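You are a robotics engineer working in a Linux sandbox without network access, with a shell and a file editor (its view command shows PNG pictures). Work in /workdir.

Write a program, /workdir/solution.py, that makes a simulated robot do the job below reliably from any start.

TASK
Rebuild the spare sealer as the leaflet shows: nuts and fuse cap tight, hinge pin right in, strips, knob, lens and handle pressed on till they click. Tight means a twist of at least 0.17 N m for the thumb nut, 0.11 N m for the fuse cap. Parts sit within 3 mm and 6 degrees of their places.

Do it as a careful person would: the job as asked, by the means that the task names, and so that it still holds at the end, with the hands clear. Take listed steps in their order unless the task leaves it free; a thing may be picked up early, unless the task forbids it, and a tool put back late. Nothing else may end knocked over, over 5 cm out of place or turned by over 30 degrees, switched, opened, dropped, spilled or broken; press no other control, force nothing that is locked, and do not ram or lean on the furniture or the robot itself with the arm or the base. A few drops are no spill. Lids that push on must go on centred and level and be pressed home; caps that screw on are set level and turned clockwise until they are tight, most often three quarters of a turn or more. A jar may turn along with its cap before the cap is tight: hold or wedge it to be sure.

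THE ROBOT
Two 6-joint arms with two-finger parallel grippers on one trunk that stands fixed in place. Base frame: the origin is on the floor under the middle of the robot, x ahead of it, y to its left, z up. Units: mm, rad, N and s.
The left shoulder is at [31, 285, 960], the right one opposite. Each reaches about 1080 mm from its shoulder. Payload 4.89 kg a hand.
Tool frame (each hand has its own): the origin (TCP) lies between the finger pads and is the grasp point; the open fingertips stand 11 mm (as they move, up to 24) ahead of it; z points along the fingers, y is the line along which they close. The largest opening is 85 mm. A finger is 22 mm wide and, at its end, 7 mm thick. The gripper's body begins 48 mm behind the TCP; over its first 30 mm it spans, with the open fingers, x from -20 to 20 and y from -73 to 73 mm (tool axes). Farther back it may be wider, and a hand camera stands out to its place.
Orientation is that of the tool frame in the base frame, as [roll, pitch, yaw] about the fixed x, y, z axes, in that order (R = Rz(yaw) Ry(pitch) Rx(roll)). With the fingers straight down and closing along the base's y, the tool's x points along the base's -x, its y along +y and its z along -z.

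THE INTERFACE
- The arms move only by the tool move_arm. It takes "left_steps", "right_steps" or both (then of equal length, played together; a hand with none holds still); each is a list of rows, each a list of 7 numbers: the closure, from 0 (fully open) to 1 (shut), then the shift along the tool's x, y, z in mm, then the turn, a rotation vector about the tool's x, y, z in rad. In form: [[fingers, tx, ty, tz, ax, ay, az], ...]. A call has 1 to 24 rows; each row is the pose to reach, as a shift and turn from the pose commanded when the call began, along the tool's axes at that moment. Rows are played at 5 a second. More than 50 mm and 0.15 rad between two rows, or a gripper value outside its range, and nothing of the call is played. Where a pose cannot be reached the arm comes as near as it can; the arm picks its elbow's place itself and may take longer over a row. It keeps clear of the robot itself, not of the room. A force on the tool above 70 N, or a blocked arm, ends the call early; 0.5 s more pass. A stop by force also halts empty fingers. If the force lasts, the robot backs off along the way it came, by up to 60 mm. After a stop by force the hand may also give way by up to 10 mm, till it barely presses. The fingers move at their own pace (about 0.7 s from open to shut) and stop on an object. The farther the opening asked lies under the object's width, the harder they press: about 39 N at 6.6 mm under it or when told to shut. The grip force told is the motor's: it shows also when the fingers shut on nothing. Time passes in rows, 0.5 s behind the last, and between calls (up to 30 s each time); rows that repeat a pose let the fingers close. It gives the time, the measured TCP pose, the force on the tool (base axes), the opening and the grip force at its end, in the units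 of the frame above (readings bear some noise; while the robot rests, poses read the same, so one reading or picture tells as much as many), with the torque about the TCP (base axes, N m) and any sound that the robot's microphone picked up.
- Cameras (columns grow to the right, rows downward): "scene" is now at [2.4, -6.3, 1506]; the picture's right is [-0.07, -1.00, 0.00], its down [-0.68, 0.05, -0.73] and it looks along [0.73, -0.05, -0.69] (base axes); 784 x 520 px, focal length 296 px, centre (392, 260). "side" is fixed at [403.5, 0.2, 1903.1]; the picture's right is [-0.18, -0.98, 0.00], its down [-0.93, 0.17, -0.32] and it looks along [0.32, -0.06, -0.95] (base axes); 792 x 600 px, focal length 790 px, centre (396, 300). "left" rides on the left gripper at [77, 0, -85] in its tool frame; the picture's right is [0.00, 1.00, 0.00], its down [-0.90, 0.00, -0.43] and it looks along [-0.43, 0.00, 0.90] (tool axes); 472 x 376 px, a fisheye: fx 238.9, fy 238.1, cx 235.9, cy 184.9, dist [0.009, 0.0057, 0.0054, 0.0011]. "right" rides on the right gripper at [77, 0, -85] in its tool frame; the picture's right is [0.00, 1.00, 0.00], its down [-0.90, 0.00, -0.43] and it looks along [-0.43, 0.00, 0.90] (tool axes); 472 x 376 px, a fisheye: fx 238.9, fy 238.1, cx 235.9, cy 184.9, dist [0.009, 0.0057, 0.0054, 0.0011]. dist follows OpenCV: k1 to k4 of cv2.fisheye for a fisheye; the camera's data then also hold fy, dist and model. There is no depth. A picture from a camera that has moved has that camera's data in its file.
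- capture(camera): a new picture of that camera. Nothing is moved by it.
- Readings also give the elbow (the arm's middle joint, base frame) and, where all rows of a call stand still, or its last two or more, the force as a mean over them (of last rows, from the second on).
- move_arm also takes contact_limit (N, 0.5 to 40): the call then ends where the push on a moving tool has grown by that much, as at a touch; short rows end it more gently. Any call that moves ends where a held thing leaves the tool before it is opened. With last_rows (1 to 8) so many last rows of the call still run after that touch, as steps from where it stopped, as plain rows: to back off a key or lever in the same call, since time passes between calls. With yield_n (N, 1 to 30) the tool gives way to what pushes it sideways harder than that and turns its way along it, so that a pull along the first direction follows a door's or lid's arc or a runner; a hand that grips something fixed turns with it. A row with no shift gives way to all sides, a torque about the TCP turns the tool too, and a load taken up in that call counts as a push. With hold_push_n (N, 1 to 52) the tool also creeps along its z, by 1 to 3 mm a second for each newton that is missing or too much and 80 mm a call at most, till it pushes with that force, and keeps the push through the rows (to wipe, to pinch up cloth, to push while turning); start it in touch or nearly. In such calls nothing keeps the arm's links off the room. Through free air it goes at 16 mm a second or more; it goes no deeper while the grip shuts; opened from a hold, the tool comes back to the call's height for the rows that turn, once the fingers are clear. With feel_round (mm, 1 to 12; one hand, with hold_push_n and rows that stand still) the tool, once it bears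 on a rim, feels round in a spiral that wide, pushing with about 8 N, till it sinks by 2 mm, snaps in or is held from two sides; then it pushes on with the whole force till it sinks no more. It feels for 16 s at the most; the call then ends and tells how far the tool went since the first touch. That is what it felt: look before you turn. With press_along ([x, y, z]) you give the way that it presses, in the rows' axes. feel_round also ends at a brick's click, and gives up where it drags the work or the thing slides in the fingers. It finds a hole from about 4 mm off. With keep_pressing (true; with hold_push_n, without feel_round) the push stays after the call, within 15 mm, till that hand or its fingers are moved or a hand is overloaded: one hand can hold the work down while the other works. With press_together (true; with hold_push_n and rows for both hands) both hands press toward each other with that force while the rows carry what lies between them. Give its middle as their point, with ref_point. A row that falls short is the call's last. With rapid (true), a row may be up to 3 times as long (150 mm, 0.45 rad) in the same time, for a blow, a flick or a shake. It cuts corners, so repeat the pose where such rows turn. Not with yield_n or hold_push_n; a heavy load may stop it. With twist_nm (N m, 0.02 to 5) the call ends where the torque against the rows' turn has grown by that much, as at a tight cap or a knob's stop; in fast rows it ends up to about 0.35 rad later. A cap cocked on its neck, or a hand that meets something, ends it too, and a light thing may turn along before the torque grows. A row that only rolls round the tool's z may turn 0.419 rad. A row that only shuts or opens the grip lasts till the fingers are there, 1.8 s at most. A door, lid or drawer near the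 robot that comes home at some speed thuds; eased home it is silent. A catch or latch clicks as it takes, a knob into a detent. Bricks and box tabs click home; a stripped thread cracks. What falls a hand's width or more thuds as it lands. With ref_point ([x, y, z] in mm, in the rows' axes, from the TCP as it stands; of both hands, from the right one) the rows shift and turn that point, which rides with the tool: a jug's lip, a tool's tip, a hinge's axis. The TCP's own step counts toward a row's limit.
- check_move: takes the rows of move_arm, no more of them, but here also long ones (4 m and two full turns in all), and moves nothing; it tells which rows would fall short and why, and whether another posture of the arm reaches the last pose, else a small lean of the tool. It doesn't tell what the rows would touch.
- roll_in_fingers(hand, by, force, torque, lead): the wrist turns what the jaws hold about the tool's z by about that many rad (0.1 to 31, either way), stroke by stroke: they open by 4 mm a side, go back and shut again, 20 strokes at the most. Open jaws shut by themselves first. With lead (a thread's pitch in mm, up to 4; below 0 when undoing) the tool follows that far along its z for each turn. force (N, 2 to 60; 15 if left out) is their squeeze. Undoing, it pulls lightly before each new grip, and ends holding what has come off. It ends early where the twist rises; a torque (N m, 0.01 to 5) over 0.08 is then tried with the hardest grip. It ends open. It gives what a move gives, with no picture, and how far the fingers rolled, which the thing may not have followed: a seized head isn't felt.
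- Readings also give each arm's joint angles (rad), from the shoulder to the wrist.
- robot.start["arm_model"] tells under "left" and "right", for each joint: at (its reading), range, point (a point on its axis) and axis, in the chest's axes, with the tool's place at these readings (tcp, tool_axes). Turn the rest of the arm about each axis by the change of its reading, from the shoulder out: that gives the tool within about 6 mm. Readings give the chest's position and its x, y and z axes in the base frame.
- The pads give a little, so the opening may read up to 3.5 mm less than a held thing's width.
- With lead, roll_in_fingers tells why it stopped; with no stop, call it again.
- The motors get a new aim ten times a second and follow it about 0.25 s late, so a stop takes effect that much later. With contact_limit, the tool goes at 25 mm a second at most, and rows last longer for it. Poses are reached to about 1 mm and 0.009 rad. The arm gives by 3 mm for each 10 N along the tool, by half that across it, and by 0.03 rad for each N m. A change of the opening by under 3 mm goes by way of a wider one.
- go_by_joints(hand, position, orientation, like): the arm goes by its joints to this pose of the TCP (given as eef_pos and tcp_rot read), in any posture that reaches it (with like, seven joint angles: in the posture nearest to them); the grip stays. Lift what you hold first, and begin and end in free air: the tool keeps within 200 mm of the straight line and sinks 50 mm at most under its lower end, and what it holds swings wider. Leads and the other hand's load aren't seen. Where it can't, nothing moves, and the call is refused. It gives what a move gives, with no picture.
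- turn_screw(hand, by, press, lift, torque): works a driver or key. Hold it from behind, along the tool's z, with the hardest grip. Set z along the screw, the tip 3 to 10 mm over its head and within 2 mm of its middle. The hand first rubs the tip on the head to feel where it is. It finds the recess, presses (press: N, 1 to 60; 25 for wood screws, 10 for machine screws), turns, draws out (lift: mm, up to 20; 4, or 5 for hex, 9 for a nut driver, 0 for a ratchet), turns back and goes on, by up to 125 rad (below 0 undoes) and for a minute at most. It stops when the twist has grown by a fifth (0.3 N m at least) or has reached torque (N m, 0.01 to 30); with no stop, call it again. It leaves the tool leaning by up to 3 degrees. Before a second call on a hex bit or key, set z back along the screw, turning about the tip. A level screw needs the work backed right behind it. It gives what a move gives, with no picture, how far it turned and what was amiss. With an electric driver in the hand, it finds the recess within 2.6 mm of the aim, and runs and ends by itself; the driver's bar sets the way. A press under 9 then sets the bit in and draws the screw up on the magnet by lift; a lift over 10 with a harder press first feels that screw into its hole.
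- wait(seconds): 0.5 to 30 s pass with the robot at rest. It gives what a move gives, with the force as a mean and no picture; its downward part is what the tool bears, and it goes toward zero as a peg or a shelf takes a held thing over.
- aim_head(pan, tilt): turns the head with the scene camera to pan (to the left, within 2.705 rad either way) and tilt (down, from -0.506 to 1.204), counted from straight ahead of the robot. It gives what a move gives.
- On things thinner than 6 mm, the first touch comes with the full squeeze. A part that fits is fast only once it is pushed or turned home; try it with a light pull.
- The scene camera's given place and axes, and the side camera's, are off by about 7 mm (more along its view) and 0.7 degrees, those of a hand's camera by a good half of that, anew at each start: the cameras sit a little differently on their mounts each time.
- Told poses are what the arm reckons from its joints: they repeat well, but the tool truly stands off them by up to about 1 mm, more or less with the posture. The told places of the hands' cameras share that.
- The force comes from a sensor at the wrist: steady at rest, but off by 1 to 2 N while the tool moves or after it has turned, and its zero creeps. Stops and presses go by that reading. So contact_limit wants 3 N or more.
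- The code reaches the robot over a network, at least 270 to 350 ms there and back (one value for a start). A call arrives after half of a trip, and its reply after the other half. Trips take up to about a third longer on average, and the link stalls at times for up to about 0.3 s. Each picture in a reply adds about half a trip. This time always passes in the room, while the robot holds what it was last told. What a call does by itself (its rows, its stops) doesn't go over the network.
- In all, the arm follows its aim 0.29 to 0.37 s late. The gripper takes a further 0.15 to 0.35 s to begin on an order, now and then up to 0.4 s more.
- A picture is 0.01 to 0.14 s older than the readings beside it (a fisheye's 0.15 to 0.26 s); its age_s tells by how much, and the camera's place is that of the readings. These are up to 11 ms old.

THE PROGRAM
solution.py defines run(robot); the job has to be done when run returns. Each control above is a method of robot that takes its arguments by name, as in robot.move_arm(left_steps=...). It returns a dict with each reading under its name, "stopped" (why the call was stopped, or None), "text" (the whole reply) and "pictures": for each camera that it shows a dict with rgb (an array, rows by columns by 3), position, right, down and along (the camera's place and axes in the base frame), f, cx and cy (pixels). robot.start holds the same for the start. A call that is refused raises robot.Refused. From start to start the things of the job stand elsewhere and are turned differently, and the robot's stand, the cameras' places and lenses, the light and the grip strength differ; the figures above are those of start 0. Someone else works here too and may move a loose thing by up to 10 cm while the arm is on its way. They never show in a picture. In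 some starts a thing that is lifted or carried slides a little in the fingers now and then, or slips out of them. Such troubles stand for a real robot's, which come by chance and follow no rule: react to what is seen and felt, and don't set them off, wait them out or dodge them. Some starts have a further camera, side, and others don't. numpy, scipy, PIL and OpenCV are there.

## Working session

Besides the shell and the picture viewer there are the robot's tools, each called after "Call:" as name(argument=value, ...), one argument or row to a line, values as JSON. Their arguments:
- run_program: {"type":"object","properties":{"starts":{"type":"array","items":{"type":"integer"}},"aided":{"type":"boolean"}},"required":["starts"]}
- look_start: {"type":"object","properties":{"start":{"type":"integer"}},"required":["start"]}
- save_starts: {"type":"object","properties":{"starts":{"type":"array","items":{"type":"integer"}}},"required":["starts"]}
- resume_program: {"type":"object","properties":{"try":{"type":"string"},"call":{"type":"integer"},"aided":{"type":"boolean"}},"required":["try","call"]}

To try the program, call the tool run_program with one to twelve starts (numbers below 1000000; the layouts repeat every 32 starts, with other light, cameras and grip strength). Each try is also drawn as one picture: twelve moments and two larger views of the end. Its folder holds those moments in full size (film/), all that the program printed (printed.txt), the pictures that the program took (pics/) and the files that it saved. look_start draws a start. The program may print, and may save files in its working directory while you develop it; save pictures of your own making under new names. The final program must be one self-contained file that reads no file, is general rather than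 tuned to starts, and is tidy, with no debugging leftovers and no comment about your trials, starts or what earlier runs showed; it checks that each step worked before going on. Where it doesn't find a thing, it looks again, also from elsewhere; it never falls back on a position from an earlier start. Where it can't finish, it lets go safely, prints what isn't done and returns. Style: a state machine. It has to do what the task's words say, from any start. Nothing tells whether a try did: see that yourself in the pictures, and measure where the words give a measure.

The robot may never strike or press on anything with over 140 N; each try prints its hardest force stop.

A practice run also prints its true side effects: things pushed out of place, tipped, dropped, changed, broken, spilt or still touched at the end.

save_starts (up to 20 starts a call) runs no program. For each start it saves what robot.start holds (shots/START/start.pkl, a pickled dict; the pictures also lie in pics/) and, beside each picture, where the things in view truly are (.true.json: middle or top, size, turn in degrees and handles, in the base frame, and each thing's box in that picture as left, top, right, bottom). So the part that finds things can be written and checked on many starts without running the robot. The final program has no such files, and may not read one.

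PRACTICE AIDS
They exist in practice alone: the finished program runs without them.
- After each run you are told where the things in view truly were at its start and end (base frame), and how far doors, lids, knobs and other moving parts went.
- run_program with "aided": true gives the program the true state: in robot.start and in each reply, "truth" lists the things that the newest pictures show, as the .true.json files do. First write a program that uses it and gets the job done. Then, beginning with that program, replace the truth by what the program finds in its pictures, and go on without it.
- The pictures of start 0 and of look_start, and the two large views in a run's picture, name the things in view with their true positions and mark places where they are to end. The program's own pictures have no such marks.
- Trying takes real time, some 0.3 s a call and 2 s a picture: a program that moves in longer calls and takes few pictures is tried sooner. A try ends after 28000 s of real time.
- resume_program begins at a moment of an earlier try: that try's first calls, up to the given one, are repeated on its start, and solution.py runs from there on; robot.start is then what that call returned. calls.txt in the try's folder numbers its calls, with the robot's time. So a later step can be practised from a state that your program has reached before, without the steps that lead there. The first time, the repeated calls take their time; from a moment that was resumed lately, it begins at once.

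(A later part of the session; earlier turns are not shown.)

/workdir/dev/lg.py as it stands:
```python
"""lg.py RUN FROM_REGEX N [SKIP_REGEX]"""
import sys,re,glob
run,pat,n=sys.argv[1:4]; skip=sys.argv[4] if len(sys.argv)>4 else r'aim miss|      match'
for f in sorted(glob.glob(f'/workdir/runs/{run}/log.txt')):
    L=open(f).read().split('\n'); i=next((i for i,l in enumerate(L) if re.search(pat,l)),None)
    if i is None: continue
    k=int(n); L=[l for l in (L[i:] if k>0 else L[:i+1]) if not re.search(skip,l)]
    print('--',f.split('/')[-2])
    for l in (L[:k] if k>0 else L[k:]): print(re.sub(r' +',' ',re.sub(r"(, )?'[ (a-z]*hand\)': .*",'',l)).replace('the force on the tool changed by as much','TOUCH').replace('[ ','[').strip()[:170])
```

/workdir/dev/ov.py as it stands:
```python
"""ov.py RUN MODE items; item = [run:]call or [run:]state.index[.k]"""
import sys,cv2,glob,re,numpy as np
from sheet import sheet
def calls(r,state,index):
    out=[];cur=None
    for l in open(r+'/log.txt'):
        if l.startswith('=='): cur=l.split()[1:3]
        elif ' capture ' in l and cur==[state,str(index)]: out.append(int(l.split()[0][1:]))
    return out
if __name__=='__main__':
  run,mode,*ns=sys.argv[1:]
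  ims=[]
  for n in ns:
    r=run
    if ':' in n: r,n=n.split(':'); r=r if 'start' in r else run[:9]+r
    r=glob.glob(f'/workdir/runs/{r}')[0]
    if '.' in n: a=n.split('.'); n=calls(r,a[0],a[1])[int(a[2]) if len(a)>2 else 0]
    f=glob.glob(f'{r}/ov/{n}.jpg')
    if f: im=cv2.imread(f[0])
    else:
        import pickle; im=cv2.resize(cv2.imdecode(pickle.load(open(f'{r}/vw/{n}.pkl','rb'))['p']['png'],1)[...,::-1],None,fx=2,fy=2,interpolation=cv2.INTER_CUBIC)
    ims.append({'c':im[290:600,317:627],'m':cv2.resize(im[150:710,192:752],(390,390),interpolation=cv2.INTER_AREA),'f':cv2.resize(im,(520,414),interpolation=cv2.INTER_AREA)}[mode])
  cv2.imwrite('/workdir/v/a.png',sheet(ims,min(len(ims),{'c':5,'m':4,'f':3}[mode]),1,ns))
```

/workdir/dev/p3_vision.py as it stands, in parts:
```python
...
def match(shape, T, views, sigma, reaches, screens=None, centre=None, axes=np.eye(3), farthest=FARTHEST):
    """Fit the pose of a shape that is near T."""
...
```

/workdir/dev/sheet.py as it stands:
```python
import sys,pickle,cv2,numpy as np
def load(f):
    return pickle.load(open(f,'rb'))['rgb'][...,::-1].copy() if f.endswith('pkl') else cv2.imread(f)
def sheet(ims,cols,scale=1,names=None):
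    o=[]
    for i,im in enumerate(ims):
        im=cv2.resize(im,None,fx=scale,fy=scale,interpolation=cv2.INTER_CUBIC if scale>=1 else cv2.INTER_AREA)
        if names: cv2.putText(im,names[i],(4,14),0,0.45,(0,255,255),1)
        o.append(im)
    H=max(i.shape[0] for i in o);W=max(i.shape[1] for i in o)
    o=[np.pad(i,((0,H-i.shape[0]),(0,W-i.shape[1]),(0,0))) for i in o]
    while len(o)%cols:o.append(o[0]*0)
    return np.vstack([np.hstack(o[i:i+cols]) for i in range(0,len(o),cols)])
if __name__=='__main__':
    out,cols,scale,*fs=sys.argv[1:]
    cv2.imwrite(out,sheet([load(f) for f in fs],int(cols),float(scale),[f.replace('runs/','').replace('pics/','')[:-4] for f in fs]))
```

```bash
cd /workdir && python3 dev/sm.py '012*' '!|SLIP|H\(|search'; grep -h ^STOP runs/012*/log.txt | sed 's/[0-9.]\+/N/g' | sort | uniq -c | cut -c1-330; grep -l crack runs/012*/log.txt
```

```text
-- 012_start0
5 thumb nut t478.3 r0 z28@0 o19.2 o5.4 ! it does not get tight
9 rubber buffer t844.1 search ! not found
16 hinge pin t1202.7 r2 z58@90 H(-1.0,-0.9,-0d) o52.5 o47.2 feel o-0.4 C(-0.2,-0.0,-0.1)0.05
17 handle t1264.8 l1 z27@-15 o13.8 o9.8 feel snap o-0.3 C(1.7,0.8,-0.4)0.84 ! ['thumb nut', 'rubber buffer']
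-- 012_start1
4 thumb nut t241.0 r0 z26@-7 o19.1 o5.8 ! it does not get tight
5 thumb nut t506.0 r0 z26@7 o19.4 o17.1 feel o6.0 ! it does not get tight
17 handle t1065.4 r1 z27@-23 o14.0 o9.9 feel snap o-0.3 C(1.5,-0.2,-1.3)0.90 ! ['thumb nut', 'thumb nut']
-- 012_start11
4 thumb nut t250.6 l0 z26@0 o19.9 o6.3 ! it does not get tight
5 thumb nut t430.3 l0 z25@0 o19.7 o7.0 ! it does not get tight
17 handle t1096.3 l1 z27@7 o14.3 o9.5 feel o9.6 ! it did not click ! ['thumb nut', 'thumb nut', 'handle']
-- 012_start12
1 ceramic bush t152.0 r3 z28@-30 ! the fingers did not get it
4 thumb nut t247.7 r2 z28@-23 o19.7 o5.7 ! it does not get tight
5 thumb nut t467.2 r0 z28@0 ! the right hand was held up: the arm fell sho
6 glass cloth cover t495.7 l3 z29@15 SLIP ! the left hand was held up: stopped in row 17
8 clamp strip t553.5 l1 z41@-7 H(2.6,-2.3,10d) o17.2 o16.9 feel o6.1 feel o5.7 ! it did not click
9 rubber buffer t619.1 l0 z44@-7 H(-1.0,-0.7,-0d) o15.7 o1.0 C(-0.5,-0.2,-0.8)0.93
17 handle t1006.6 l0 z24@0 o13.5 snap o0.1 C(1.3,-0.6,0.1)0.74 ! ['ceramic bush', 'thumb nut', 'thumb nut', '
-- 012_start2
4 thumb nut t243.6 r1 z27@-15 o18.9 o5.6 ! it does not get tight
5 thumb nut t510.2 r0 z28@0 o19.1 o15.8 feel o5.2 ! it does not get tight
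16 hinge pin t1152.9 search ! not found
17 handle t1223.9 l1 z27@-15 o14.3 o10.2 feel snap o0.1 C(1.5,-0.5,-0.3)0.88 ! ['thumb nut', 'thumb nut', 'hinge pin']
-- 012_start3
2 ceramic bush t177.8 r3 z27@-7 H(-1.1,-0.8,-0d) o39.6 o37.5 feel o19.4 o19.5 feel o0.5 C(-0.3,-0.5,0.5)0.78
6 glass cloth cover t471.3 r4 z29@-15 SLIP ! the right hand was held up: stopped in row 5
7 clamp strip t487.9 l4 z42@-30 SLIP ! the left hand was held up: stopped in row 9 
9 rubber buffer t539.7 search ! not found
11 timer module t639.9 l1 z31@0 H(1.8,1.5,-1d) o12.2 o10.3 feel o3.5 feel o3.8 ! it did not go in
14 timer knob t802.8 r0 z27@0 H(-1.1,-0.8,0d) o58.8 o24.5 feel o24.5 ! it did not click
15 arm t859.2 r1 z43@15 SLIP ! the right hand was held up: stopped in row 1
16 hinge pin t875.2 l1 z48@98 leg ! the fingers did not get it
17 handle t897.4 l0 z27@-7 H(1.7,1.2,-0d) o13.1 o7.2 feel o7.1 snap C(1.2,2.9,0.6)0.86 ! ['glass cloth cover', 'clamp strip', 'rubber
-- 012_start4
5 thumb nut t400.1 r0 z28@0 o20.2 o16.6 feel o5.8 ! it does not get tight
7 clamp strip t641.5 r3 z43@-15 ! it is no longer where it was
9 rubber buffer t700.0 r1 z49@-23 H(-3.8,1.4,-5d) o15.4 o9.2 feel o0.0 C(0.1,-0.7,-1.4)0.94
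17 handle t1090.5 l1 z27@-7 o14.3 o9.5 feel snap o-0.3 C(1.5,-0.3,0.1)0.85 ! ['thumb nut', 'clamp strip']
-- 012_start9
1 ceramic bush t158.7 r1 z26@-7 H(0.9,0.7,-0d) o39.1 o35.0 feel o-1.2 C(0.6,-0.4,-0.2)0.71
2 ceramic bush t195.4 r2 z26@7 H(0.9,0.7,-0d) o39.3 o18.2 feel o-0.8 C(-0.3,-0.6,0.6)0.77
4 thumb nut t261.3 r0 z26@-7 o19.7 o15.6 feel o4.7 ! it does not get tight
5 thumb nut t469.3 r0 z26@0 o19.6 o16.6 feel o5.5 ! it does not get tight
6 glass cloth cover t637.5 r2 z27@0 H(1.3,0.7,0d) o19.1 o6.8 feel o-2.6 C(-1.0,-0.3,-0.9)0.88
9 rubber buffer t750.3 r0 z44@7 H(-0.8,0.8,-4d) o15.7 o9.4 feel o-0.8 C(1.8,-0.2,-1.0)0.93
13 fuse cap t887.1 r0 z34@0 H(1.0,0.7,0d) o28.1 o4.3 C(0.1,0.2,-0.2)0.73
17 handle t1111.6 r0 z24@0 o14.3 o9.2 feel snap o-0.6 C(2.5,-0.2,-1.2)0.85 ! ['thumb nut', 'thumb nut']
      1 STOP stopped in row N (left hand): it sank and bears again, or is held from two sides; the commanded pose is now the measured one
      2 STOP stopped in row N (left hand): the force on the tool changed by as much as was asked; the commanded pose now lies on the row's line, as far along as the tool got
      1 STOP stopped in row N (left hand): the held thing left the tool; the commanded pose is now the measured one
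      7 STOP stopped in row N (right hand): it sank and bears again, or is held from two sides; the commanded pose is now the measured one
      6 STOP stopped in row N (right hand): the force on the tool changed by as much as was asked; the commanded pose now lies on the row's line, as far along as the tool got
      1 STOP stopped in row N (right hand): the held thing left the tool; the commanded pose is now the measured one
```

View /workdir/start0/pics/000_side.png

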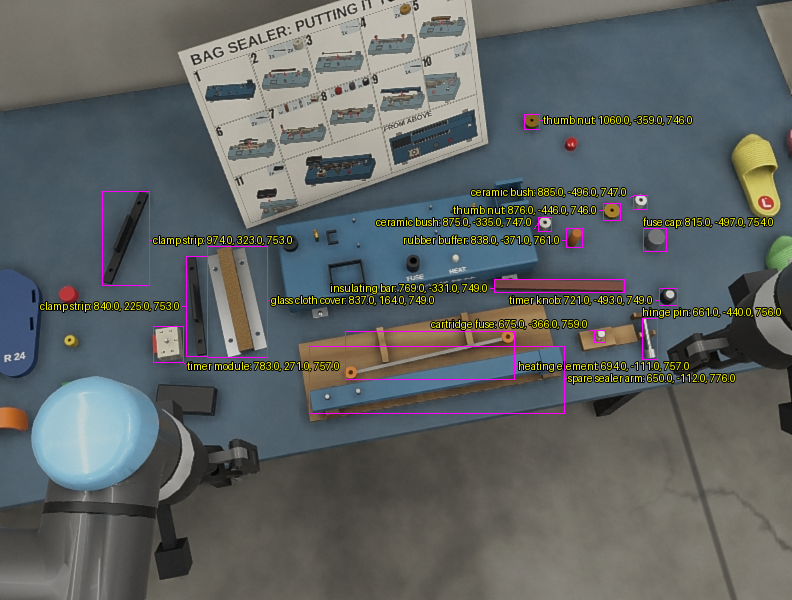

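```bash
cd /workdir && cat > dev/tw.py <<'E'
import sys,re,glob
for f in sorted(glob.glob(f'/workdir/runs/{sys.argv[1]}/log.txt')):
    L=open(f).read().split('\n'); cur=None; out=[]
    rows=[]
    def flush():
        global rows
        if rows:
            s=[]
            for a,b in zip(rows,rows[1:]):
                if a['f']>2.5 and b['f']<2.5 : s.append(f"{a['M']-b['M']:.2f}@{a['f']:.0f}".replace('0.','.'))
            print(f.split('/')[-2][4:],cur,' '.join(s[:int(sys.argv[2]) if len(sys.argv)>2 else 30]))
        rows=[]
    for l in L:
        if l.startswith('=='):
            flush(); cur=l.split()[2] if l.startswith('== screw') else None
        elif cur and ' M ' in l:
            t=l.split(' M ')[1].split(); rows.append(dict(M=float(t[2]),g=float(t[4]),f=float(t[5])))
E
python3 dev/tw.py '012*'
```

```text
start0 4 .03@10 -.03@12 -.02@12 .03@11 .04@12 .05@11 .03@12 .01@12 .06@12 .02@20 .02@20 .05@20 .04@19 .05@19 .02@19 .03@19 .02@19 -.01@20 .04@22 .11@23 .41@34
start0 5 .04@12 .02@10 .03@10 .03@11 .02@10 .02@10 .03@18 .10@18 -.12@21 -.06@21 -.06@20 -.10@21 -.06@22
start0 13 .02@18 .03@16 .02@18 .23@19
start1 4 .00@10 .02@15 .04@10 .01@16 -.01@10 .01@16 .01@9 .01@18 -.02@10 .01@18 .02@10 .02@18 .03@11 .02@17 .03@10 .03@16 .02@10 .00@18 .03@10 -.07@12 -.05@12 -.03@12 -.03@12 -.02@13 -.04@13 -.03@13 .01@13 -.01@13
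start1 5 .04@10 .02@10 .02@10 .05@9 .00@9 .03@12 .09@16 -.09@24 .00@21 -.04@21 -.01@21 .00@21 .03@21
start1 13 .00@16 .01@16 .04@13 .21@15
start11 4 .03@10 .02@10 .02@10 .03@7 .02@7 .01@7 .03@13 .13@12 -.05@15 -.06@14 -.02@13 -.05@13 -.04@14
start11 5 .01@6 .02@7 .03@7 .04@6 .02@7 .04@6 -.05@9 .02@12 .03@12 .03@11 .03@12 .05@13 .02@11
start11 13 .04@10 .01@11 .02@10 .16@10 .23@14
start12 4 .03@18 .02@17 .04@17 .02@11 .02@10 .02@8 .03@13 .03@12 .02@12 .01@12 -.01@16 -.02@16 -.02@16
start12 13 .02@14 .02@17 .01@17 .24@19
start2 4 .00@14 .03@9 .01@14 .02@8 .00@13 .03@8 .02@14 .02@9 .00@13 .02@9 -.02@13 -.01@7 -.01@13 .01@8 -.02@13 -.01@8 .02@13 -.01@9 .06@13 -.03@12 -.06@12 -.01@12 -.01@14 -.04@13 .01@12 -.05@13 -.01@12 .01@12
start2 5 .03@9 .03@8 .04@8 .02@8 .05@8 .03@8 -.02@13 .09@12 .02@14 .10@13 .15@21 .11@22 .10@21
start2 13 -.01@11 .02@11 -.02@14 .08@12 .11@18 .16@24 .21@22
start3 4 .00@21 .01@20 .02@20 .03@17 .03@12 .03@13 .19@19 -.01@27 -.03@22 .00@32 .11@34 .28@36
start3 5 .13@15 .32@33
start3 13 -.01@17 .05@17 .01@20 .27@21
start4 4 .05@9 .01@9 .02@9 .02@8 .01@9 .02@9 .06@15 .23@20 .29@23
start4 5 .02@10 .02@8 .03@9 .02@9 .03@9 .04@9 .13@16 -.03@21 -.04@20 -.03@21 -.01@19 .01@20 .01@19
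start4 13 .01@16 -.01@13 -.01@13 .19@14 .14@23 .34@30
start9 4 .03@6 .03@6 .02@5 .02@5 .04@5 .03@6 -.02@9 .04@9 .03@10 .03@10 .04@10 .03@9 .05@10
start9 5 .02@6 .01@5 .02@5 .02@5 .03@5 .03@5 .07@8 -.03@11 .00@13 .01@12 .00@12 -.02@14 .01@13
start9 13 .01@9 .01@7 .02@8 .05@10 .07@10 .13@13 .18@18 .30@22
```

```bash
cd /workdir && python3 dev/lg.py 012_start1 '== screw 4' 60 | cut -c1-110 | sed -n '1,12p;28,60p'
```

```text
-- 012_start1
== screw 4 thumb nut t266.7 call129 cpu28
#130 t269 r7 > [29.8 132.8 129.7] F 1.6 2.6 -1.1 M -0.38 0.21 0.01 g 50.4 0.0
#131 capture right [[-35.1, -223.9, 5.9], [29.6, 135.1, 81.9]]
SEAT [0.08 0.18 0.19] 0.07
#132 t271 r1 > [29.8 132.8 129.9] F 0.9 2.7 -1.3 M -0.41 0.1 0.04 g 32.4 0.0
#133 t274 r7 conta6 > [30.1 132.7 95.7] F 0.3 0.5 0.1 M -0.05 0.03 0.03 g 32.4 0.0
#134 t275 r1 > [29.8 133. 95.8] F -4.9 -1.1 0.2 M 0.03 0.04 0.03 g 24.1 12.7
#135 t278 r7 > [28.9 134.9 95.2] F -3.5 -8.1 1.3 M 0.73 -0.28 -0.01 g 22.8 9.7
#136 t279 r1 > [29. 135.9 95.4] F -2.0 -4.6 0.7 M 0.69 -0.25 -0.01 g 32.4 0.1
#137 t281 r6 > [30.5 133.1 96.1] F -0.1 0.2 -0.3 M 0.01 0.0 -0.01 g 32.4 0.0
#138 t283 r1 > [29.8 133.3 96.1] F 0.4 0.3 0.4 M 0.03 0.04 0.01 g 24.8 16.2
#154 t315 r1 > [29.7 133.8 95.5] F 0.7 0.2 0.2 M -0.01 0.12 -0.02 g 24.8 15.8
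#155 t317 r7 > [29.3 134.7 95.1] F -1.4 -10.4 0.9 M 0.69 -0.35 0.01 g 24.8 15.7
#156 t320 r1 > [29.2 134.7 95.1] F -2.5 -4.4 1.5 M 0.64 -0.29 0.0 g 32.0 0.0
#157 t322 r6 > [29.6 133.9 95.1] F -0.3 -0.3 0.4 M 0.08 -0.02 -0.02 g 32.0 0.1
#158 t324 r1 > [29.7 133.9 95.2] F -0.3 0.0 0.3 M 0.05 0.03 0.01 g 23.1 10.0
#159 t326 r7 > [29. 134.8 95. ] F 2.2 -9.2 1.0 M 0.61 -0.31 0.01 g 23.1 9.4
#160 t328 r1 > [29. 134.7 95. ] F -2.4 -4.7 1.4 M 0.74 -0.29 0.0 g 32.4 0.1
#161 t330 r6 > [29.8 133.5 95.3] F 0.3 0.2 0.5 M 0.0 0.04 0.01 g 32.4 0.1
#162 t331 r1 > [29.8 133.6 95.3] F 0.4 0.3 0.4 M 0.01 0.04 0.01 g 24.8 17.9
#163 t334 r7 > [29.3 134.8 95.2] F -1.7 -10.0 1.6 M 0.63 -0.35 0.02 g 24.8 18.2
#164 t336 r1 > [29.3 134.8 95.1] F -2.6 -4.9 1.2 M 0.72 -0.31 0.01 g 32.0 0.0
#165 t338 r6 > [29.7 133.8 95.4] F 0.2 -0.1 0.0 M 0.01 0.01 0.02 g 32.0 0.1
#166 t339 r1 > [29.8 133.8 95.5] F 0.3 0.0 -0.2 M 0.04 0.01 0.02 g 23.1 9.7
#167 t342 r7 > [29.2 134.9 95.3] F 1.5 -9.6 1.3 M 0.63 -0.4 0.0 g 23.1 10.5
#168 t344 r1 > [29.1 134.8 95.3] F -2.7 -4.5 1.1 M 0.68 -0.32 0.02 g 32.4 0.1
#169 t346 r6 > [29.3 133.6 95.4] F 0.1 0.2 0.1 M -0.02 0.02 0.0 g 32.4 0.0
#170 t348 r1 > [29.8 133.7 95.6] F 0.8 0.2 0.0 M 0.03 0.06 0.02 g 24.8 18.0
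#171 t350 r7 > [29. 134.9 95.3] F 2.2 -9.2 1.4 M 0.55 -0.34 0.03 g 24.8 18.3
#172 t352 r1 > [29. 134.9 95.4] F -2.5 -4.5 1.0 M 0.69 -0.3 0.02 g 32.0 0.1
#173 t354 r6 > [29.3 133.4 95.2] F 0.0 -0.3 -0.3 M 0.07 0.0 0.0 g 32.0 0.0
#174 t355 r1 > [29.7 134.2 95.5] F 0.7 -0.3 0.2 M 0.07 0.07 0.0 g 23.1 10.1
#175 t358 r7 > [29.5 134.4 95.3] F 2.3 -10.5 1.0 M 0.67 -0.37 0.03 g 23.1 9.8
#176 t360 r1 > [29.5 134.4 95.3] F -2.4 -4.5 1.0 M 0.68 -0.3 0.01 g 32.4 0.1
#177 t362 r6 > [29.6 134.2 95.7] F 0.4 -0.4 0.3 M 0.08 0.06 0.02 g 32.4 0.0
#178 t364 r1 > [29.7 134.3 95.8] F 0.4 -0.6 0.4 M 0.14 0.05 0.01 g 24.8 17.7
#179 t366 r7 > [29.6 134.4 95.5] F 1.4 -10.6 1.3 M 0.72 -0.36 -0.02 g 24.8 18.2
#180 t368 r1 > [29.6 134.3 95.4] F -2.7 -4.6 0.7 M 0.7 -0.33 -0.04 g 32.0 0.0
#181 t370 r6 > [29.2 133.9 95.1] F 0.2 -0.2 -0.1 M 0.05 0.04 -0.01 g 32.0 0.0
#182 t372 r1 > [29.7 133.9 95.6] F -0.4 -0.3 0.2 M 0.04 -0.02 0.0 g 23.1 10.1
#183 t374 r7 > [29.1 134.8 95.6] F 2.2 -9.8 1.4 M 0.69 -0.4 0.02 g 23.1 10.6
#184 t376 r1 > [29.1 134.8 95.6] F -2.3 -4.3 1.1 M 0.65 -0.28 -0.01 g 32.4 0.1
#185 t379 r6 > [29.6 134. 95.6] F 0.5 0.1 0.1 M 0.0 0.07 0.0 g 32.4 0.2
#186 t380 r1 > [29.8 134.1 95.7] F -0.1 -0.1 0.4 M 0.02 0.03 0.0 g 24.8 17.9
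```

```bash
cd /workdir && grep -l roll_in runs/*/calls.txt | head; grep -n "roll_in" dev/*.py | head -5; python3 dev/lg.py 012_start0 '== screw 5' 75 | sed 's/\[.*\] F//' | cut -c1-90 | sed -n '20,62p'
```

```text
runs/005_start2/calls.txt
runs/005_start66/calls.txt
#255 t562 r1 >  -2.5 -3.6 1.8 M -0.18 -0.09 -0.02 g 23.2 10.8
#256 t566 r20 >  6.1 -3.7 3.9 M -0.35 1.03 0.12 g 22.7 10.6
#257 t568 r1 >  6.4 1.9 4.0 M -0.41 1.03 0.09 g 32.4 0.2
#258 t572 r14 >  -0.7 -0.3 0.1 M 0.05 -0.09 0.0 g 32.4 0.1
#259 t574 r1 >  -1.7 -4.5 0.4 M -0.01 -0.09 -0.03 g 23.2 11.0
#260 t579 r20 >  5.3 -3.4 4.0 M -0.47 1.05 0.12 g 23.2 10.5
#261 t581 r1 >  6.0 1.1 3.5 M -0.3 0.99 0.1 g 32.4 0.1
#262 t585 r14 >  -0.3 -0.2 0.6 M 0.02 -0.05 0.01 g 32.4 0.0
#263 t587 r1 >  -1.0 -4.3 0.4 M -0.19 -0.04 -0.03 g 23.2 10.7
#264 t592 r20 >  5.4 -2.6 3.3 M -0.5 1.04 0.13 g 23.2 10.3
#265 t594 r1 >  6.4 1.4 2.8 M -0.34 1.04 0.11 g 32.4 0.1
#266 t598 r14 >  -0.4 0.0 -0.2 M 0.0 -0.04 0.0 g 32.4 0.0
#267 t599 r1 >  -1.8 -4.3 -0.1 M -0.07 -0.06 -0.03 g 23.2 10.8
#268 t605 r20 >  9.0 -2.2 3.8 M -0.27 0.92 0.15 g 24.8 18.1
#269 t607 r1 >  6.0 0.8 3.1 M -0.25 0.98 0.12 g 31.6 0.0
#270 t611 r14 >  -0.8 -0.2 -0.3 M 0.02 -0.12 -0.01 g 31.6 0.0
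#271 t612 r1 >  -1.7 -4.4 0.5 M -0.01 -0.06 -0.07 g 24.8 18.4
#272 t617 r20 >  11.1 -2.5 3.1 M -0.24 1.01 0.21 g 24.8 18.4
#273 t619 r1 >  6.7 0.8 3.5 M -0.24 1.09 0.11 g 32.1 0.2
#274 t623 r14 >  -0.3 0.1 -0.3 M -0.01 -0.04 -0.01 g 32.1 0.1
#275 t625 r1 >  -0.6 -3.7 3.0 M -0.25 0.12 0.04 g 24.8 30.4
#276 t627 r5 >  2.7 0.7 0.7 M 0.06 0.13 -0.1 g 23.5 21.4
#277 t629 r1 >  0.5 0.3 0.2 M -0.06 0.08 0.02 g 32.4 0.1
#278 t631 r4 >  -0.4 -0.4 0.4 M 0.06 -0.05 0.0 g 32.4 0.0
#279 t633 r1 >  -1.3 -2.8 1.7 M -0.04 -0.02 0.06 g 24.0 22.9
#280 t635 r5 >  3.2 1.3 0.2 M -0.07 0.06 -0.04 g 23.5 21.3
#281 t637 r1 >  1.2 0.1 0.9 M -0.03 0.19 0.02 g 31.6 0.1
#282 t639 r4 >  0.2 -0.4 -0.2 M 0.06 0.04 -0.01 g 31.6 0.2
#283 t641 r1 >  -2.0 -2.6 0.5 M -0.01 -0.07 0.1 g 24.0 22.8
#284 t643 r5 >  3.2 1.8 0.7 M -0.09 0.06 -0.05 g 23.5 20.5
#285 t644 r1 >  1.2 0.3 0.4 M -0.07 0.19 0.01 g 32.4 0.1
#286 t646 r4 >  -0.8 -0.1 -0.1 M 0.01 -0.11 0.0 g 32.4 0.1
#287 t649 r1 >  -3.5 -2.0 0.4 M -0.19 0.08 0.1 g 24.0 22.4
#288 t652 r5 >  1.3 0.3 0.5 M -0.1 0.14 -0.08 g 23.5 20.8
#289 t653 r1 >  0.1 0.9 0.6 M -0.15 0.05 0.02 g 31.6 0.1
#290 t655 r4 >  -0.9 0.5 -0.4 M -0.06 -0.13 0.01 g 31.6 0.1
#291 t657 r1 >  -5.5 -2.2 0.6 M -0.07 -0.11 0.09 g 24.0 23.1
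#292 t659 r5 >  2.3 0.6 0.5 M -0.03 0.02 -0.04 g 23.5 21.9
#293 t662 r1 >  0.4 -0.2 0.2 M -0.01 0.08 0.02 g 31.6 0.1
#294 t663 r4 >  -0.3 -0.1 -0.4 M 0.02 -0.05 0.0 g 31.6 0.1
thumb nut: it does not get tight
== recover 5 thumb nut t663.4 call294 cpu30
#295 t665 r1 >  -0.2 0.1 -0.6 M -0.01 -0.03 0.0 g 37.5 0.0
```

```bash
cd /workdir && grep roll_in runs/005_start2/calls.txt runs/005_start66/calls.txt | cut -c1-400; ls runs/005_start2; grep -i -A3 "roll" runs/005_start2/printed.txt runs/005_start66/printed.txt | cut -c1-500 | head -30
```

```text
runs/005_start2/calls.txt:113 270.0 s roll_in_fingers
runs/005_start2/calls.txt:115 332.9 s roll_in_fingers
runs/005_start66/calls.txt:34 121.9 s roll_in_fingers
runs/005_start66/calls.txt:36 145.5 s roll_in_fingers
bar_held.pkl
bar_in.pkl
bar_left.pkl
bar_over.pkl
bush2_held.pkl
bush2_in.pkl
bush2_left.pkl
bush2_over.pkl
bush_held.pkl
bush_in.pkl
bush_left.pkl
bush_over.pkl
calls.txt
el_held.pkl
el_in.pkl
el_left.pkl
el_over.pkl
film
film.png
log.txt
nut_held.pkl
nut_in.pkl
nut_left.pkl
nut_over.pkl
pics
printed.txt
solution.py
```

```bash
cd /workdir && grep -n -B3 -A3 "roll_in" runs/005_start2/solution.py | cut -c1-260; tail -n 32 runs/005_start2/log.txt | cut -c1-420; tail -n 30 runs/005_start66/log.txt | grep -i "roll\|twist" | cut -c1-500
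```

```text
16-        pick(R,tip(P('heating element',0,-1.5),90),6,'el'); seat(R,tip(S+[30,15,14-1.5],90),21,'el'); drop(R,6,'el','heating element')
17-        pick(R,tip(P('thumb nut',0,3),60),25,'nut'); seat(R,tip(S+[30,-105,20+3],90),15,'nut',5,True)
18-        for k in range(2):
19:            R.upd(robot.roll_in_fingers(hand='right',by=20,force=20,torque=0.22,lead=1.0)); R.say('roll'); tr(R,'thumb nut')
20-        drop(R,25,'nut')
21-    if n==34:
22-        R.fast(tool([560,-500,1050]))
--
37-        pick(R,tip(P('cartridge fuse',0,27),0),10,'fuse'); seat(R,tip(S+[-38,0,27],20),25,'fuse'); drop(R,10,'fuse','cartridge fuse')
38-        pick(R,tip(P('fuse cap',0,8),0),28,'cap'); seat(R,tip(S+[-38,0,14+8],20),26,'cap',5,True)
39-        for k in range(2):
40:            R.upd(robot.roll_in_fingers(hand='right',by=20,force=20,torque=0.15,lead=2.0)); R.say('roll'); tr(R,'fuse cap')
41-        drop(R,28,'cap')
42-        pick(R,tip([897.3,-353,743],0),18,'lens'); seat(R,tip(S+[-38,-65,3],20),10,'lens',30,True); drop(R,18,'lens')
43-        pick(R,tip(P('rubber buffer',0,30),150,-30,15),16,'buf'); seat(R,tip(S+[30,176,30],160,-30,15),13,'buf'); drop(R,16,'buf','rubber buffer')
bar lowered t 40.3 [893.5, -95.5, 820.6] [3.14, -0.002, -1.571] F [-0.2, 0.7, -1.4] M [-0.08, 0.07, 0.05] gap 14.0 23.8 stopped in row 4 (right hand): the force on the tool changed by as much as was asked; the commanded pose now lies on the row's line, as far along as the tool got stopped in row 4 (right hand): the force on the tool changed by as much as was asked; the commanded pose now lies on the row's line, as fa
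bar felt t 52.5 [891.4, -93.7, 815.7] [-3.12, -0.002, -1.567] F [0.8, 0.3, 0.0] M [-0.02, 0.04, 0.0] gap 14.0 23.7 stopped in row 2 (right hand): it sank and bears again, or is held from two sides; the commanded pose is now the measured one the right tool went since the first touch: [-1.8, 1.6, -0.4] stopped in row 2 (right hand): it sank and bears again, or is held from two sides; the commanded pose is now the measu
   TRUE insulating bar [([892.0, -95.0, 797.0], -90.0, 0)]
bush down t 66.4 [762.5, -254.7, 770.5] [-3.14, 0.0, -2.793] F [0.3, 0.0, 0.3] M [0.0, 0.05, -0.02] gap 32.0 0.1 
bush shut t 67.9 [762.5, -254.7, 770.8] [-3.14, 0.0, -2.793] F [0.2, 0.7, 0.8] M [-0.04, 0.05, 0.0] gap 17.9 23.7 
bush over t 77.0 [892.8, -215.7, 858.9] [-3.14, -0.006, -1.922] F [0.7, -0.6, 0.6] M [0.12, 0.12, 0.01] gap 17.9 23.9 
  goal [ 893.3 -215.   821. ]
bush lowered t 78.8 [892.8, -215.8, 857.8] [-3.14, -0.006, -1.922] F [-0.3, 0.8, 0.8] M [-0.11, -0.03, 0.02] gap 17.9 24.3 stopped in row 3 (right hand): the force on the tool changed by as much as was asked; the commanded pose now lies on the row's line, as far along as the tool got stopped in row 3 (right hand): the force on the tool changed by as much as was asked; the commanded pose now lies on the row's line, as
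bush felt t 84.4 [892.5, -214.5, 820.6] [3.14, 0.004, -1.921] F [-0.4, 0.7, 1.3] M [-0.1, -0.1, 0.01] gap 17.9 23.7 stopped in row 2 (right hand): it sank and bears again, or is held from two sides; the commanded pose is now the measured one the right tool went since the first touch: [-0.6, 1.4, -37.0] stopped in row 2 (right hand): it sank and bears again, or is held from two sides; the commanded pose is now the mea
bush2 down t 97.4 [1042.7, -392.5, 799.1] [-3.134, -0.524, -0.435] F [0.3, -0.2, -0.3] M [0.02, 0.03, -0.02] gap 32.0 0.0 stopped in row 3 (right hand): the force on the tool changed by as much as was asked; the commanded pose now lies on the row's line, as far along as the tool got stopped in row 3 (right hand): the force on the tool changed by as much as was asked; the commanded pose now lies on the row's line, as 
bush2 shut t 99.1 [1042.7, -392.4, 799.5] [-3.134, -0.524, -0.435] F [0.3, 0.0, 0.0] M [0.01, 0.05, -0.02] gap 0.0 19.3 
bush2 over t 107.5 [943.2, -126.4, 922.5] [-3.131, -0.529, -1.04] F [-0.1, -1.0, -0.4] M [0.07, -0.04, 0.05] gap 0.0 19.6  right hand out of reach, approached as far as the arm can: row 1 (row 1: joint 3 at its end (1 is at the shoulder); short by 29.0 mm and 0.052 rad)
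  goal [891.82  33.37 815.72]
bush2 lowered t 131.3 [896.1, -46.3, 856.8] [-3.082, -0.524, -1.238] F [-0.3, -0.6, 0.0] M [0.06, -0.05, 0.06] gap 0.0 19.5  right hand out of reach, approached as far as the arm can: row 2 (row 2: joint 3 at its end (1 is at the shoulder); short by 5.0 mm and 0.017 rad)
bush2 felt t 150.4 [896.5, -42.9, 830.9] [-3.077, -0.523, -1.253] F [-3.3, -0.4, 6.9] M [-0.05, -0.12, 0.13] gap 0.0 19.8  the right tool went since the first touch: [-0.3, 3.0, 0.2]
   TRUE ceramic bush [([893.0, -215.0, 797.0], 167.0, 0), ([1050.0, -396.0, 747.0], -55.0, 0)]
el down t 163.4 [702.1, -110.2, 780.8] [-3.14, 0.005, -1.578] F [0.5, 0.2, 0.9] M [-0.04, 0.05, 0.01] gap 20.0 0.0 
el shut t 164.9 [702.1, -110.2, 780.9] [-3.14, 0.005, -1.578] F [0.2, 0.5, 1.3] M [-0.06, 0.02, 0.01] gap 4.8 21.8 
el over t 173.6 [893.8, -95.4, 849.9] [3.14, -0.002, -1.567] F [-0.2, 0.1, -0.1] M [-0.01, 0.02, 0.04] gap 4.8 21.3 
  goal [893.3 -95.  826.5]
el lowered t 176.5 [892.8, -95.2, 828.6] [3.142, 0.007, -1.576] F [0.0, 0.3, 0.4] M [0.0, 0.0, 0.03] gap 4.8 22.0 stopped in row 7 (right hand): the force on the tool changed by as much as was asked; the commanded pose now lies on the row's line, as far along as the tool got stopped in row 7 (right hand): the force on the tool changed by as much as was asked; the commanded pose now lies on the row's line, as far alon
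   TRUE heating element [([893.0, -95.0, 807.0], -90.0, 0)]
nut down t 188.9 [798.7, -337.7, 767.3] [3.142, -0.002, -2.098] F [1.0, -0.1, 0.9] M [0.01, 0.16, 0.02] gap 38.9 0.1 
nut shut t 190.6 [798.7, -337.7, 767.5] [3.142, -0.001, -2.089] F [0.0, -0.5, 0.9] M [0.04, 0.0, 0.01] gap 25.3 24.0 
nut over t 199.0 [893.0, -215.6, 855.1] [3.14, 0.005, -1.573] F [0.7, -0.6, 1.0] M [0.12, 0.11, 0.02] gap 24.8 24.1 
  goal [ 893.3 -215.   837. ]
nut lowered t 201.3 [892.5, -215.1, 843.5] [-3.14, -0.005, -1.573] F [-0.5, 0.8, 1.1] M [-0.1, 0.02, 0.02] gap 24.8 23.9 stopped in row 5 (right hand): the force on the tool changed by as much as was asked; the commanded pose now lies on the row's line, as far along as the tool got stopped in row 5 (right hand): the force on the tool changed by as much as was asked; the commanded pose now lies on the row's line, as f
nut pressed t 204.2 [892.5, -215.2, 843.5] [-3.14, -0.005, -1.571] F [-0.8, 0.2, 4.8] M [-0.05, 0.04, 0.04] gap 24.8 23.5 
roll t 270.0 [892.9, -214.9, 840.1] [-3.128, 0.002, 0.522] F [-0.9, 2.7, -3.8] M [-0.53, -0.19, -0.08] gap 38.0 0.0  fingers rolled: 19.897 strokes: 7
   TRUE thumb nut [([893.0, -215.0, 819.0], -103.0, 0), ([896.0, -449.0, 746.0], -129.0, 0)]
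roll t 332.9 [892.7, -214.6, 837.9] [-3.133, -0.009, 0.523] F [-0.9, 2.0, -4.2] M [-0.42, -0.2, -0.08] gap 38.0 0.1  fingers rolled: 15.708 strokes: 6
   TRUE thumb nut [([893.0, -215.0, 817.0], 81.0, 0), ([896.0, -449.0, 746.0], -129.0, 0)]
roll t 121.9 [824.9, -109.4, 837.0] [3.133, 0.005, 0.691] F [0.4, 11.4, 0.6] M [-1.58, -0.03, -0.04] gap 41.6 0.0  fingers rolled: 18.5 strokes: 7
roll t 145.5 [824.7, -109.7, 836.8] [-3.14, -0.005, -2.068] F [-0.2, -2.8, -0.2] M [0.39, 0.03, 0.03] gap 41.2 0.0 the twist at the wrist rose to the torque asked for fingers rolled: 0.524 strokes: 2 stopped: the twist at the wrist rose to the torque asked for
```

```bash
cd /workdir && python3 dev/lg.py 012_start12 '== plan 1 ' 9; python3 dev/lg.py 012_start12 '== plan 5 ' 9;  python3 dev/lg.py 012_start3 '== insert 11 ' 26 'aim miss' | cut -c1-150; for s in 0 1 2 4 9 11 12; do awk '/== insert 17/,/== check 17/' runs/012_start$s/log.txt | grep -E "^OVER|^SEAT" | sed -n '2p;3p;$p' | tr -s ' ' | tr '\n' ' '; echo; done
```

```text
-- 012_start12
== plan 1 ceramic bush t152.0 call66 cpu26
PLAN right 3.2 last True play 12 hold [-3.46 0. 28. ] pitch -30 part [36.65 -249.06 0. 0. 0. -0.01]
== pick 1 ceramic bush t152.0 call66 cpu26
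#67 t159 l24 > [-544.1 758.6 390.5] F -0.7 7.2 4.6 M -0.99 -0.11 0.15 g 70.7 0.1
#68 t165 r23 > [31.9 -246.5 102.8] F -2.5 -0.8 2.8 M 0.06 -0.08 0.03 g 60.5 0.2
#69 capture right [[-4.7, -366.5, 6.7], [36.4, -250.5, 6.7]]
#70 t167 r1 > [31.7 -248.6 102.7] F -2.3 -1.2 2.5 M 0.11 -0.06 0.05 g 30.3 0.1
#71 t172 r19 conta5 > [31.9 -248.4 28.3] F 0.3 0.3 0.6 M -0.03 0.06 -0.01 g 30.3 0.0
#72 t174 r1 > [31.8 -248.4 28.4] F 0.3 -0.1 0.2 M 0.02 0.05 0.02 g 0.0 27.1
-- 012_start12
== plan 5 thumb nut t467.2 call183 cpu30
PLAN right 0.3 last True play 12 hold [0. 0. 27.99] pitch 0 part [-30.12 -251.95 0. 0. 0. -0.01]
== pick 5 thumb nut t467.2 call183 cpu30
#184 t474 l24 > [-543.9 759.4 389.1] F -0.2 -3.1 -1.5 M 0.45 -0.04 -0.05 g 38.4 0.0
#185 t479 r22 > [-30.1 -252. 65.4] F 1.8 2.4 -3.2 M -0.35 0.25 0.02 g 59.8 0.1
#186 capture right [[-30.6, -252.4, 5.7], [29.9, 134.5, 72.7]]
#187 t482 r1 > [-30.3 -251.9 65.4] F 1.3 2.7 -3.3 M -0.39 0.18 0.02 g 37.1 0.0
#188 t484 r10 conta5 > [-30.1 -251.8 28.5] F 0.0 0.1 -0.4 M -0.01 0.0 0.01 g 37.1 0.0
#189 t486 r1 > [-30. -251.8 28.8] F -0.1 0.5 -0.5 M -0.08 -0.03 -0.01 g 24.1 35.9
-- 012_start3
== insert 11 timer module t660.3 call305 cpu47
#306 t666 l24 > [-34.4 100.3 99.7] F 9.2 -2.8 6.1 M 0.47 1.24 -0.04 g 43.9 36.9
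#307 t667 l1 > [-34.5 100.3 99.5] F 8.7 -3.5 5.8 M 0.54 1.16 -0.04 g 43.9 36.8
#308 capture left [[-37.0, 100.8, 80.1]]
match 0.77 seen 0.82 [-1.79 0.12 -1.48] [-0.01 -0.64 0. ]
match 0.81 seen 0.82 [-1.01 0.12 -2.58] [-0.01 -1.1 -0.01]
match 0.81 seen 0.82 [3.95 0.11 0.8 ] [-0. -1.14 -0.01]
match 0.23 seen 0.74 [2.85 0.06 2.17] [0. 0.88 -0.01]
HELD [1.79 0.12 1.48] [0.01 -0.64 -0. ]
SEAT [-0.25 0.3 0.07] 0.01
#309 t669 l1 > [-33.3 100. 97.6] F 8.5 -3.4 5.6 M 0.53 1.14 -0.05 g 43.9 36.4
#310 capture left [[-36.0, 100.8, 78.1]]
match 0.73 seen 0.83 [-0. 0.03 -0.18] [-0.01 -0.33 -0.03]
match 0.78 seen 0.82 [0.75 0.01 -1.22] [-0.01 -0.59 -0.02]
match 0.79 seen 0.82 [5.78 0. 2.17] [-0.01 -0.77 -0.03]
match 0.79 seen 0.82 [-4.22 0.02 -4.59] [-0.01 -0.56 -0.02]
HELD [0. 0.03 0.18] [0.01 -0.33 0.03]
SEAT [-0.14 0.27 -0.03] -0.03
#311 t670 l1 > [-33.3 100.1 95.4] F 9.0 -3.1 5.8 M 0.49 1.18 -0.04 g 43.9 37.0
OVER [-0.19 0.04 12.2 -0. 0. -0. ]
#312 t672 l9 conta4 > [-33.9 99.9 93.5] F -0.4 0.3 0.3 M -0.04 0.05 0.01 g 43.9 36.5 row 4: TOUCH
OVER [-0.79 -0.17 10.3 -0. 0. -0. ]
#313 t675 l2 hold_8 feel_3 > [-34.5 100. 86.7] F -0.4 -0.7 0.7 M 0.04 0.01 0.0 g 43.9 36.6 row 2: it sank and bears again, or is held from {' first to
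OVER [-1.29 -0.15 3.49 -0.12 -0.18 0.36]
OVER [-1.29 -0.15 3.49 -0.12 -0.18 0.36]
#314 t676 l4 conta4 > [-34.6 100. 86.7] F 0.1 -0.1 0.5 M 0.0 0.04 0.0 g 43.9 36.3 row 3: TOUCH
SEAT [ 0.62 -0.09 -0.04] 0.13 OVER [-0.04 0.3 13.76 0.01 0.01 -0.01] OVER [ 1.02 -0.45 -0.35 0.12 0.33 0.2 ] 
SEAT [1.97 0.14 0.09] -0.47 OVER [ 0.47 0.35 13.98 -0. 0.01 0. ] OVER [-2.73 1.44 -0.3 0.04 -0.46 -0.03] 
SEAT [1.08 0.52 0.12] -0.23 OVER [ 0.07 0.35 14.34 0. -0. 0. ] OVER [ 2.4 -0.77 0.14 0.35 0.18 -0.14] 
SEAT [ 1.56 -0.49 -0.11] -0.5 OVER [ 0.33 -0.81 14.28 0.01 0.01 -0.01] OVER [ 2.2 -0.78 -0.33 0.02 0.29 0.19] 
SEAT [1.88 0.27 0.06] -0.35 OVER [-0.14 -0.31 14.33 0. 0. 0.01] OVER [-2.91 0.71 -0.56 0.11 0.18 0.25] 
SEAT [-1.78 4.03 0.06] -0.22 OVER [ 0.24 -0.4 14.34 0.02 0.01 0.01] OVER [ 1.92 -1.47 9.59 0.05 -0.23 -0.2 ] 
SEAT [ 1.79 -0. 0.09] -0.41 OVER [-0.37 0.07 13.53 -0.01 0. 0. ] OVER [ 0.93 -0.12 0.13 -0.01 0. 0. ] 
```

```bash
cd /workdir && python3 dev/sm.py 012_start3 | head -8; grep -h "^SEEK" runs/012*/log.txt | python3 -c "
import sys,re,collections
d=collections.defaultdict(list)
for l in sys.stdin:
    n=re.match(r'SEEK ([a-z ]+)',l).group(1); s=re.findall(r'\[([^\]]*)\]',l)[-1].split()
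    d[n].append(('N' if 'None' in l else '')+(s[0][1:] if s else '-'))
for n in d: print(n,' '.join(d[n]))
"
```

```text
-- 012_start3
0 insulating bar t90.9 r4 z29@0 o8.8 o5.6 feel o-0.1 C(-0.1,0.5,-0.0)0.82
1 ceramic bush t142.8 r3 z28@-23 o39.0 o19.4 feel o0.5 C(0.1,-0.7,0.2)0.91
2 ceramic bush t177.8 r3 z27@-7 H(-1.1,-0.8,-0d) o39.6 o37.5 feel o19.4 o19.5 feel o0.5 C(-0.3,-0.5,0.5)0.78
3 heating element t212.9 r1 z21@-7 o25.5 o6.1 C(-0.3,-0.9,0.6)0.90
4 thumb nut t237.9 r1 z27@-15 o19.1 o6.6 C(-0.0,-0.3,0.1)0.69
5 thumb nut t408.5 r0 z28@0 o19.9 o6.4 C(-2.3,0.1,2.6)0.49
6 glass cloth cover t471.3 r4 z29@-15 SLIP ! the right hand was held up: stopped in row 5
glass cloth cover  .72 .77 .76 .79 .77 .76 .75 .72 .82
handle  .81 .81 .86 .85 .81 .87 .86 .86 .86 .87 .85
timer module  .71 .76 .8 .83 .77 .75 .75 .76 .8 .73
insulating bar  .71 .65 .72 .66 .53 .66 .76 .56
heating element  .78 .82 .85 .95 .8 .88 .83 .81
clamp strip  .74 .71 .82 .8 .81 .78 .85 .83 .83 .82 .79 .77 N.33 .85 .83 .79 .79
spare sealer arm  .44 .47 .46 .51 .48 .45 .47 .47 .49 .46
lens  .9 .82 .91 .8 .84 .8 .93 .85 .79 .71
thumb nut  .8 .66 N.33 .67 .6 .8 .76 .79 .73 .66 .61 N.29 N.29 .6 .5 .72 .66 .71 .7
rubber buffer  N.28 N.1 .65 .59 .65 .55 N.38 N.37 .73 .57
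ceramic bush  .85 .78 .85 .83 .89 .88 .86 .83 .86 .71 .85 .8 .88 .87 .84 .63
fuse cap  .68 .67 .7 .75 .72 .68 .63 .64 .7 .68
timer knob  .79 .79 .72 .83 .73 .77 .55 .57 .8 .76
hinge pin  .6 .61 .59 .61 .58 N.4 N.38 .52 .48 .6 .61
cartridge fuse  .59 .62 .68 .72 .68 .63 .55 .59 .69 .68
```

```bash
cd /workdir && python3 dev/lg.py 012_start12 '== pick 1 ' 12 'xxx' | tail -7; python3 dev/lg.py 012_start12 '== insert 5 ' 4;  python3 dev/lg.py 012_start3 '#314 ' 8; cd dev && python3 ov.py 012_start12 m 69 3:308 3:check.5 11:insert.17.1 0:insert.17.1 3:pick.11 3:check.4 0:check.16
```

```text
match 0.88 seen 1.00 [-0.22 -0.36 0. ] [0. 0. 0.]
#70 t167 r1 > [31.7 -248.6 102.7] F -2.3 -1.2 2.5 M 0.11 -0.06 0.05 g 30.3 0.1
#71 t172 r19 conta5 > [31.9 -248.4 28.3] F 0.3 0.3 0.6 M -0.03 0.06 -0.01 g 30.3 0.0
#72 t174 r1 > [31.8 -248.4 28.4] F 0.3 -0.1 0.2 M 0.02 0.05 0.02 g 0.0 27.1
ceramic bush: the fingers did not get it
== recover 1 ceramic bush t173.8 call72 cpu26
#73 t175 r1 > [31.8 -248.4 28.4] F 0.2 -0.4 0.3 M 0.05 0.04 0.04 g 6.1 0.0
-- 012_start12
== insert 5 thumb nut t486.4 call189 cpu30
#190 t491 r18 > [34.5 -126.7 134.8] F 0.2 -50.0 17.0 M -0.58 -0.04 -0.03 g 24.1 35.7
thumb nut: the right hand was held up: the arm fell short
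== recover 5 thumb nut t491.1 call190 cpu30
-- 012_start3
#314 t676 l4 conta4 > [-34.6 100. 86.7] F 0.1 -0.1 0.5 M 0.0 0.04 0.0 g 43.9 36.3 row 3: TOUCH
OVER [-1.39 -0.15 3.49 -0.12 -0.18 0.36]
#315 t681 l2 hold_8 feel_3 > [-36.6 100.2 87. ] F 2.1 -0.4 1.3 M -0.05 0.01 0.06 g 43.9 36.7 row 2: it sank and bears again, or is held from {' first touch': [-1.9, 0.1, 
OVER [-2.69 0.06 3.76 -0.12 -1.38 0.07]
OVER [-2.69 0.06 3.76 -0.12 -1.38 0.07]
timer module: it did not go in
== recover 11 timer module t681.4 call315 cpu47
#316 t683 l1 > [-36.6 100.2 87. ] F 0.1 0.6 0.0 M -0.09 0.0 0.0 g 49.9 0.1
```

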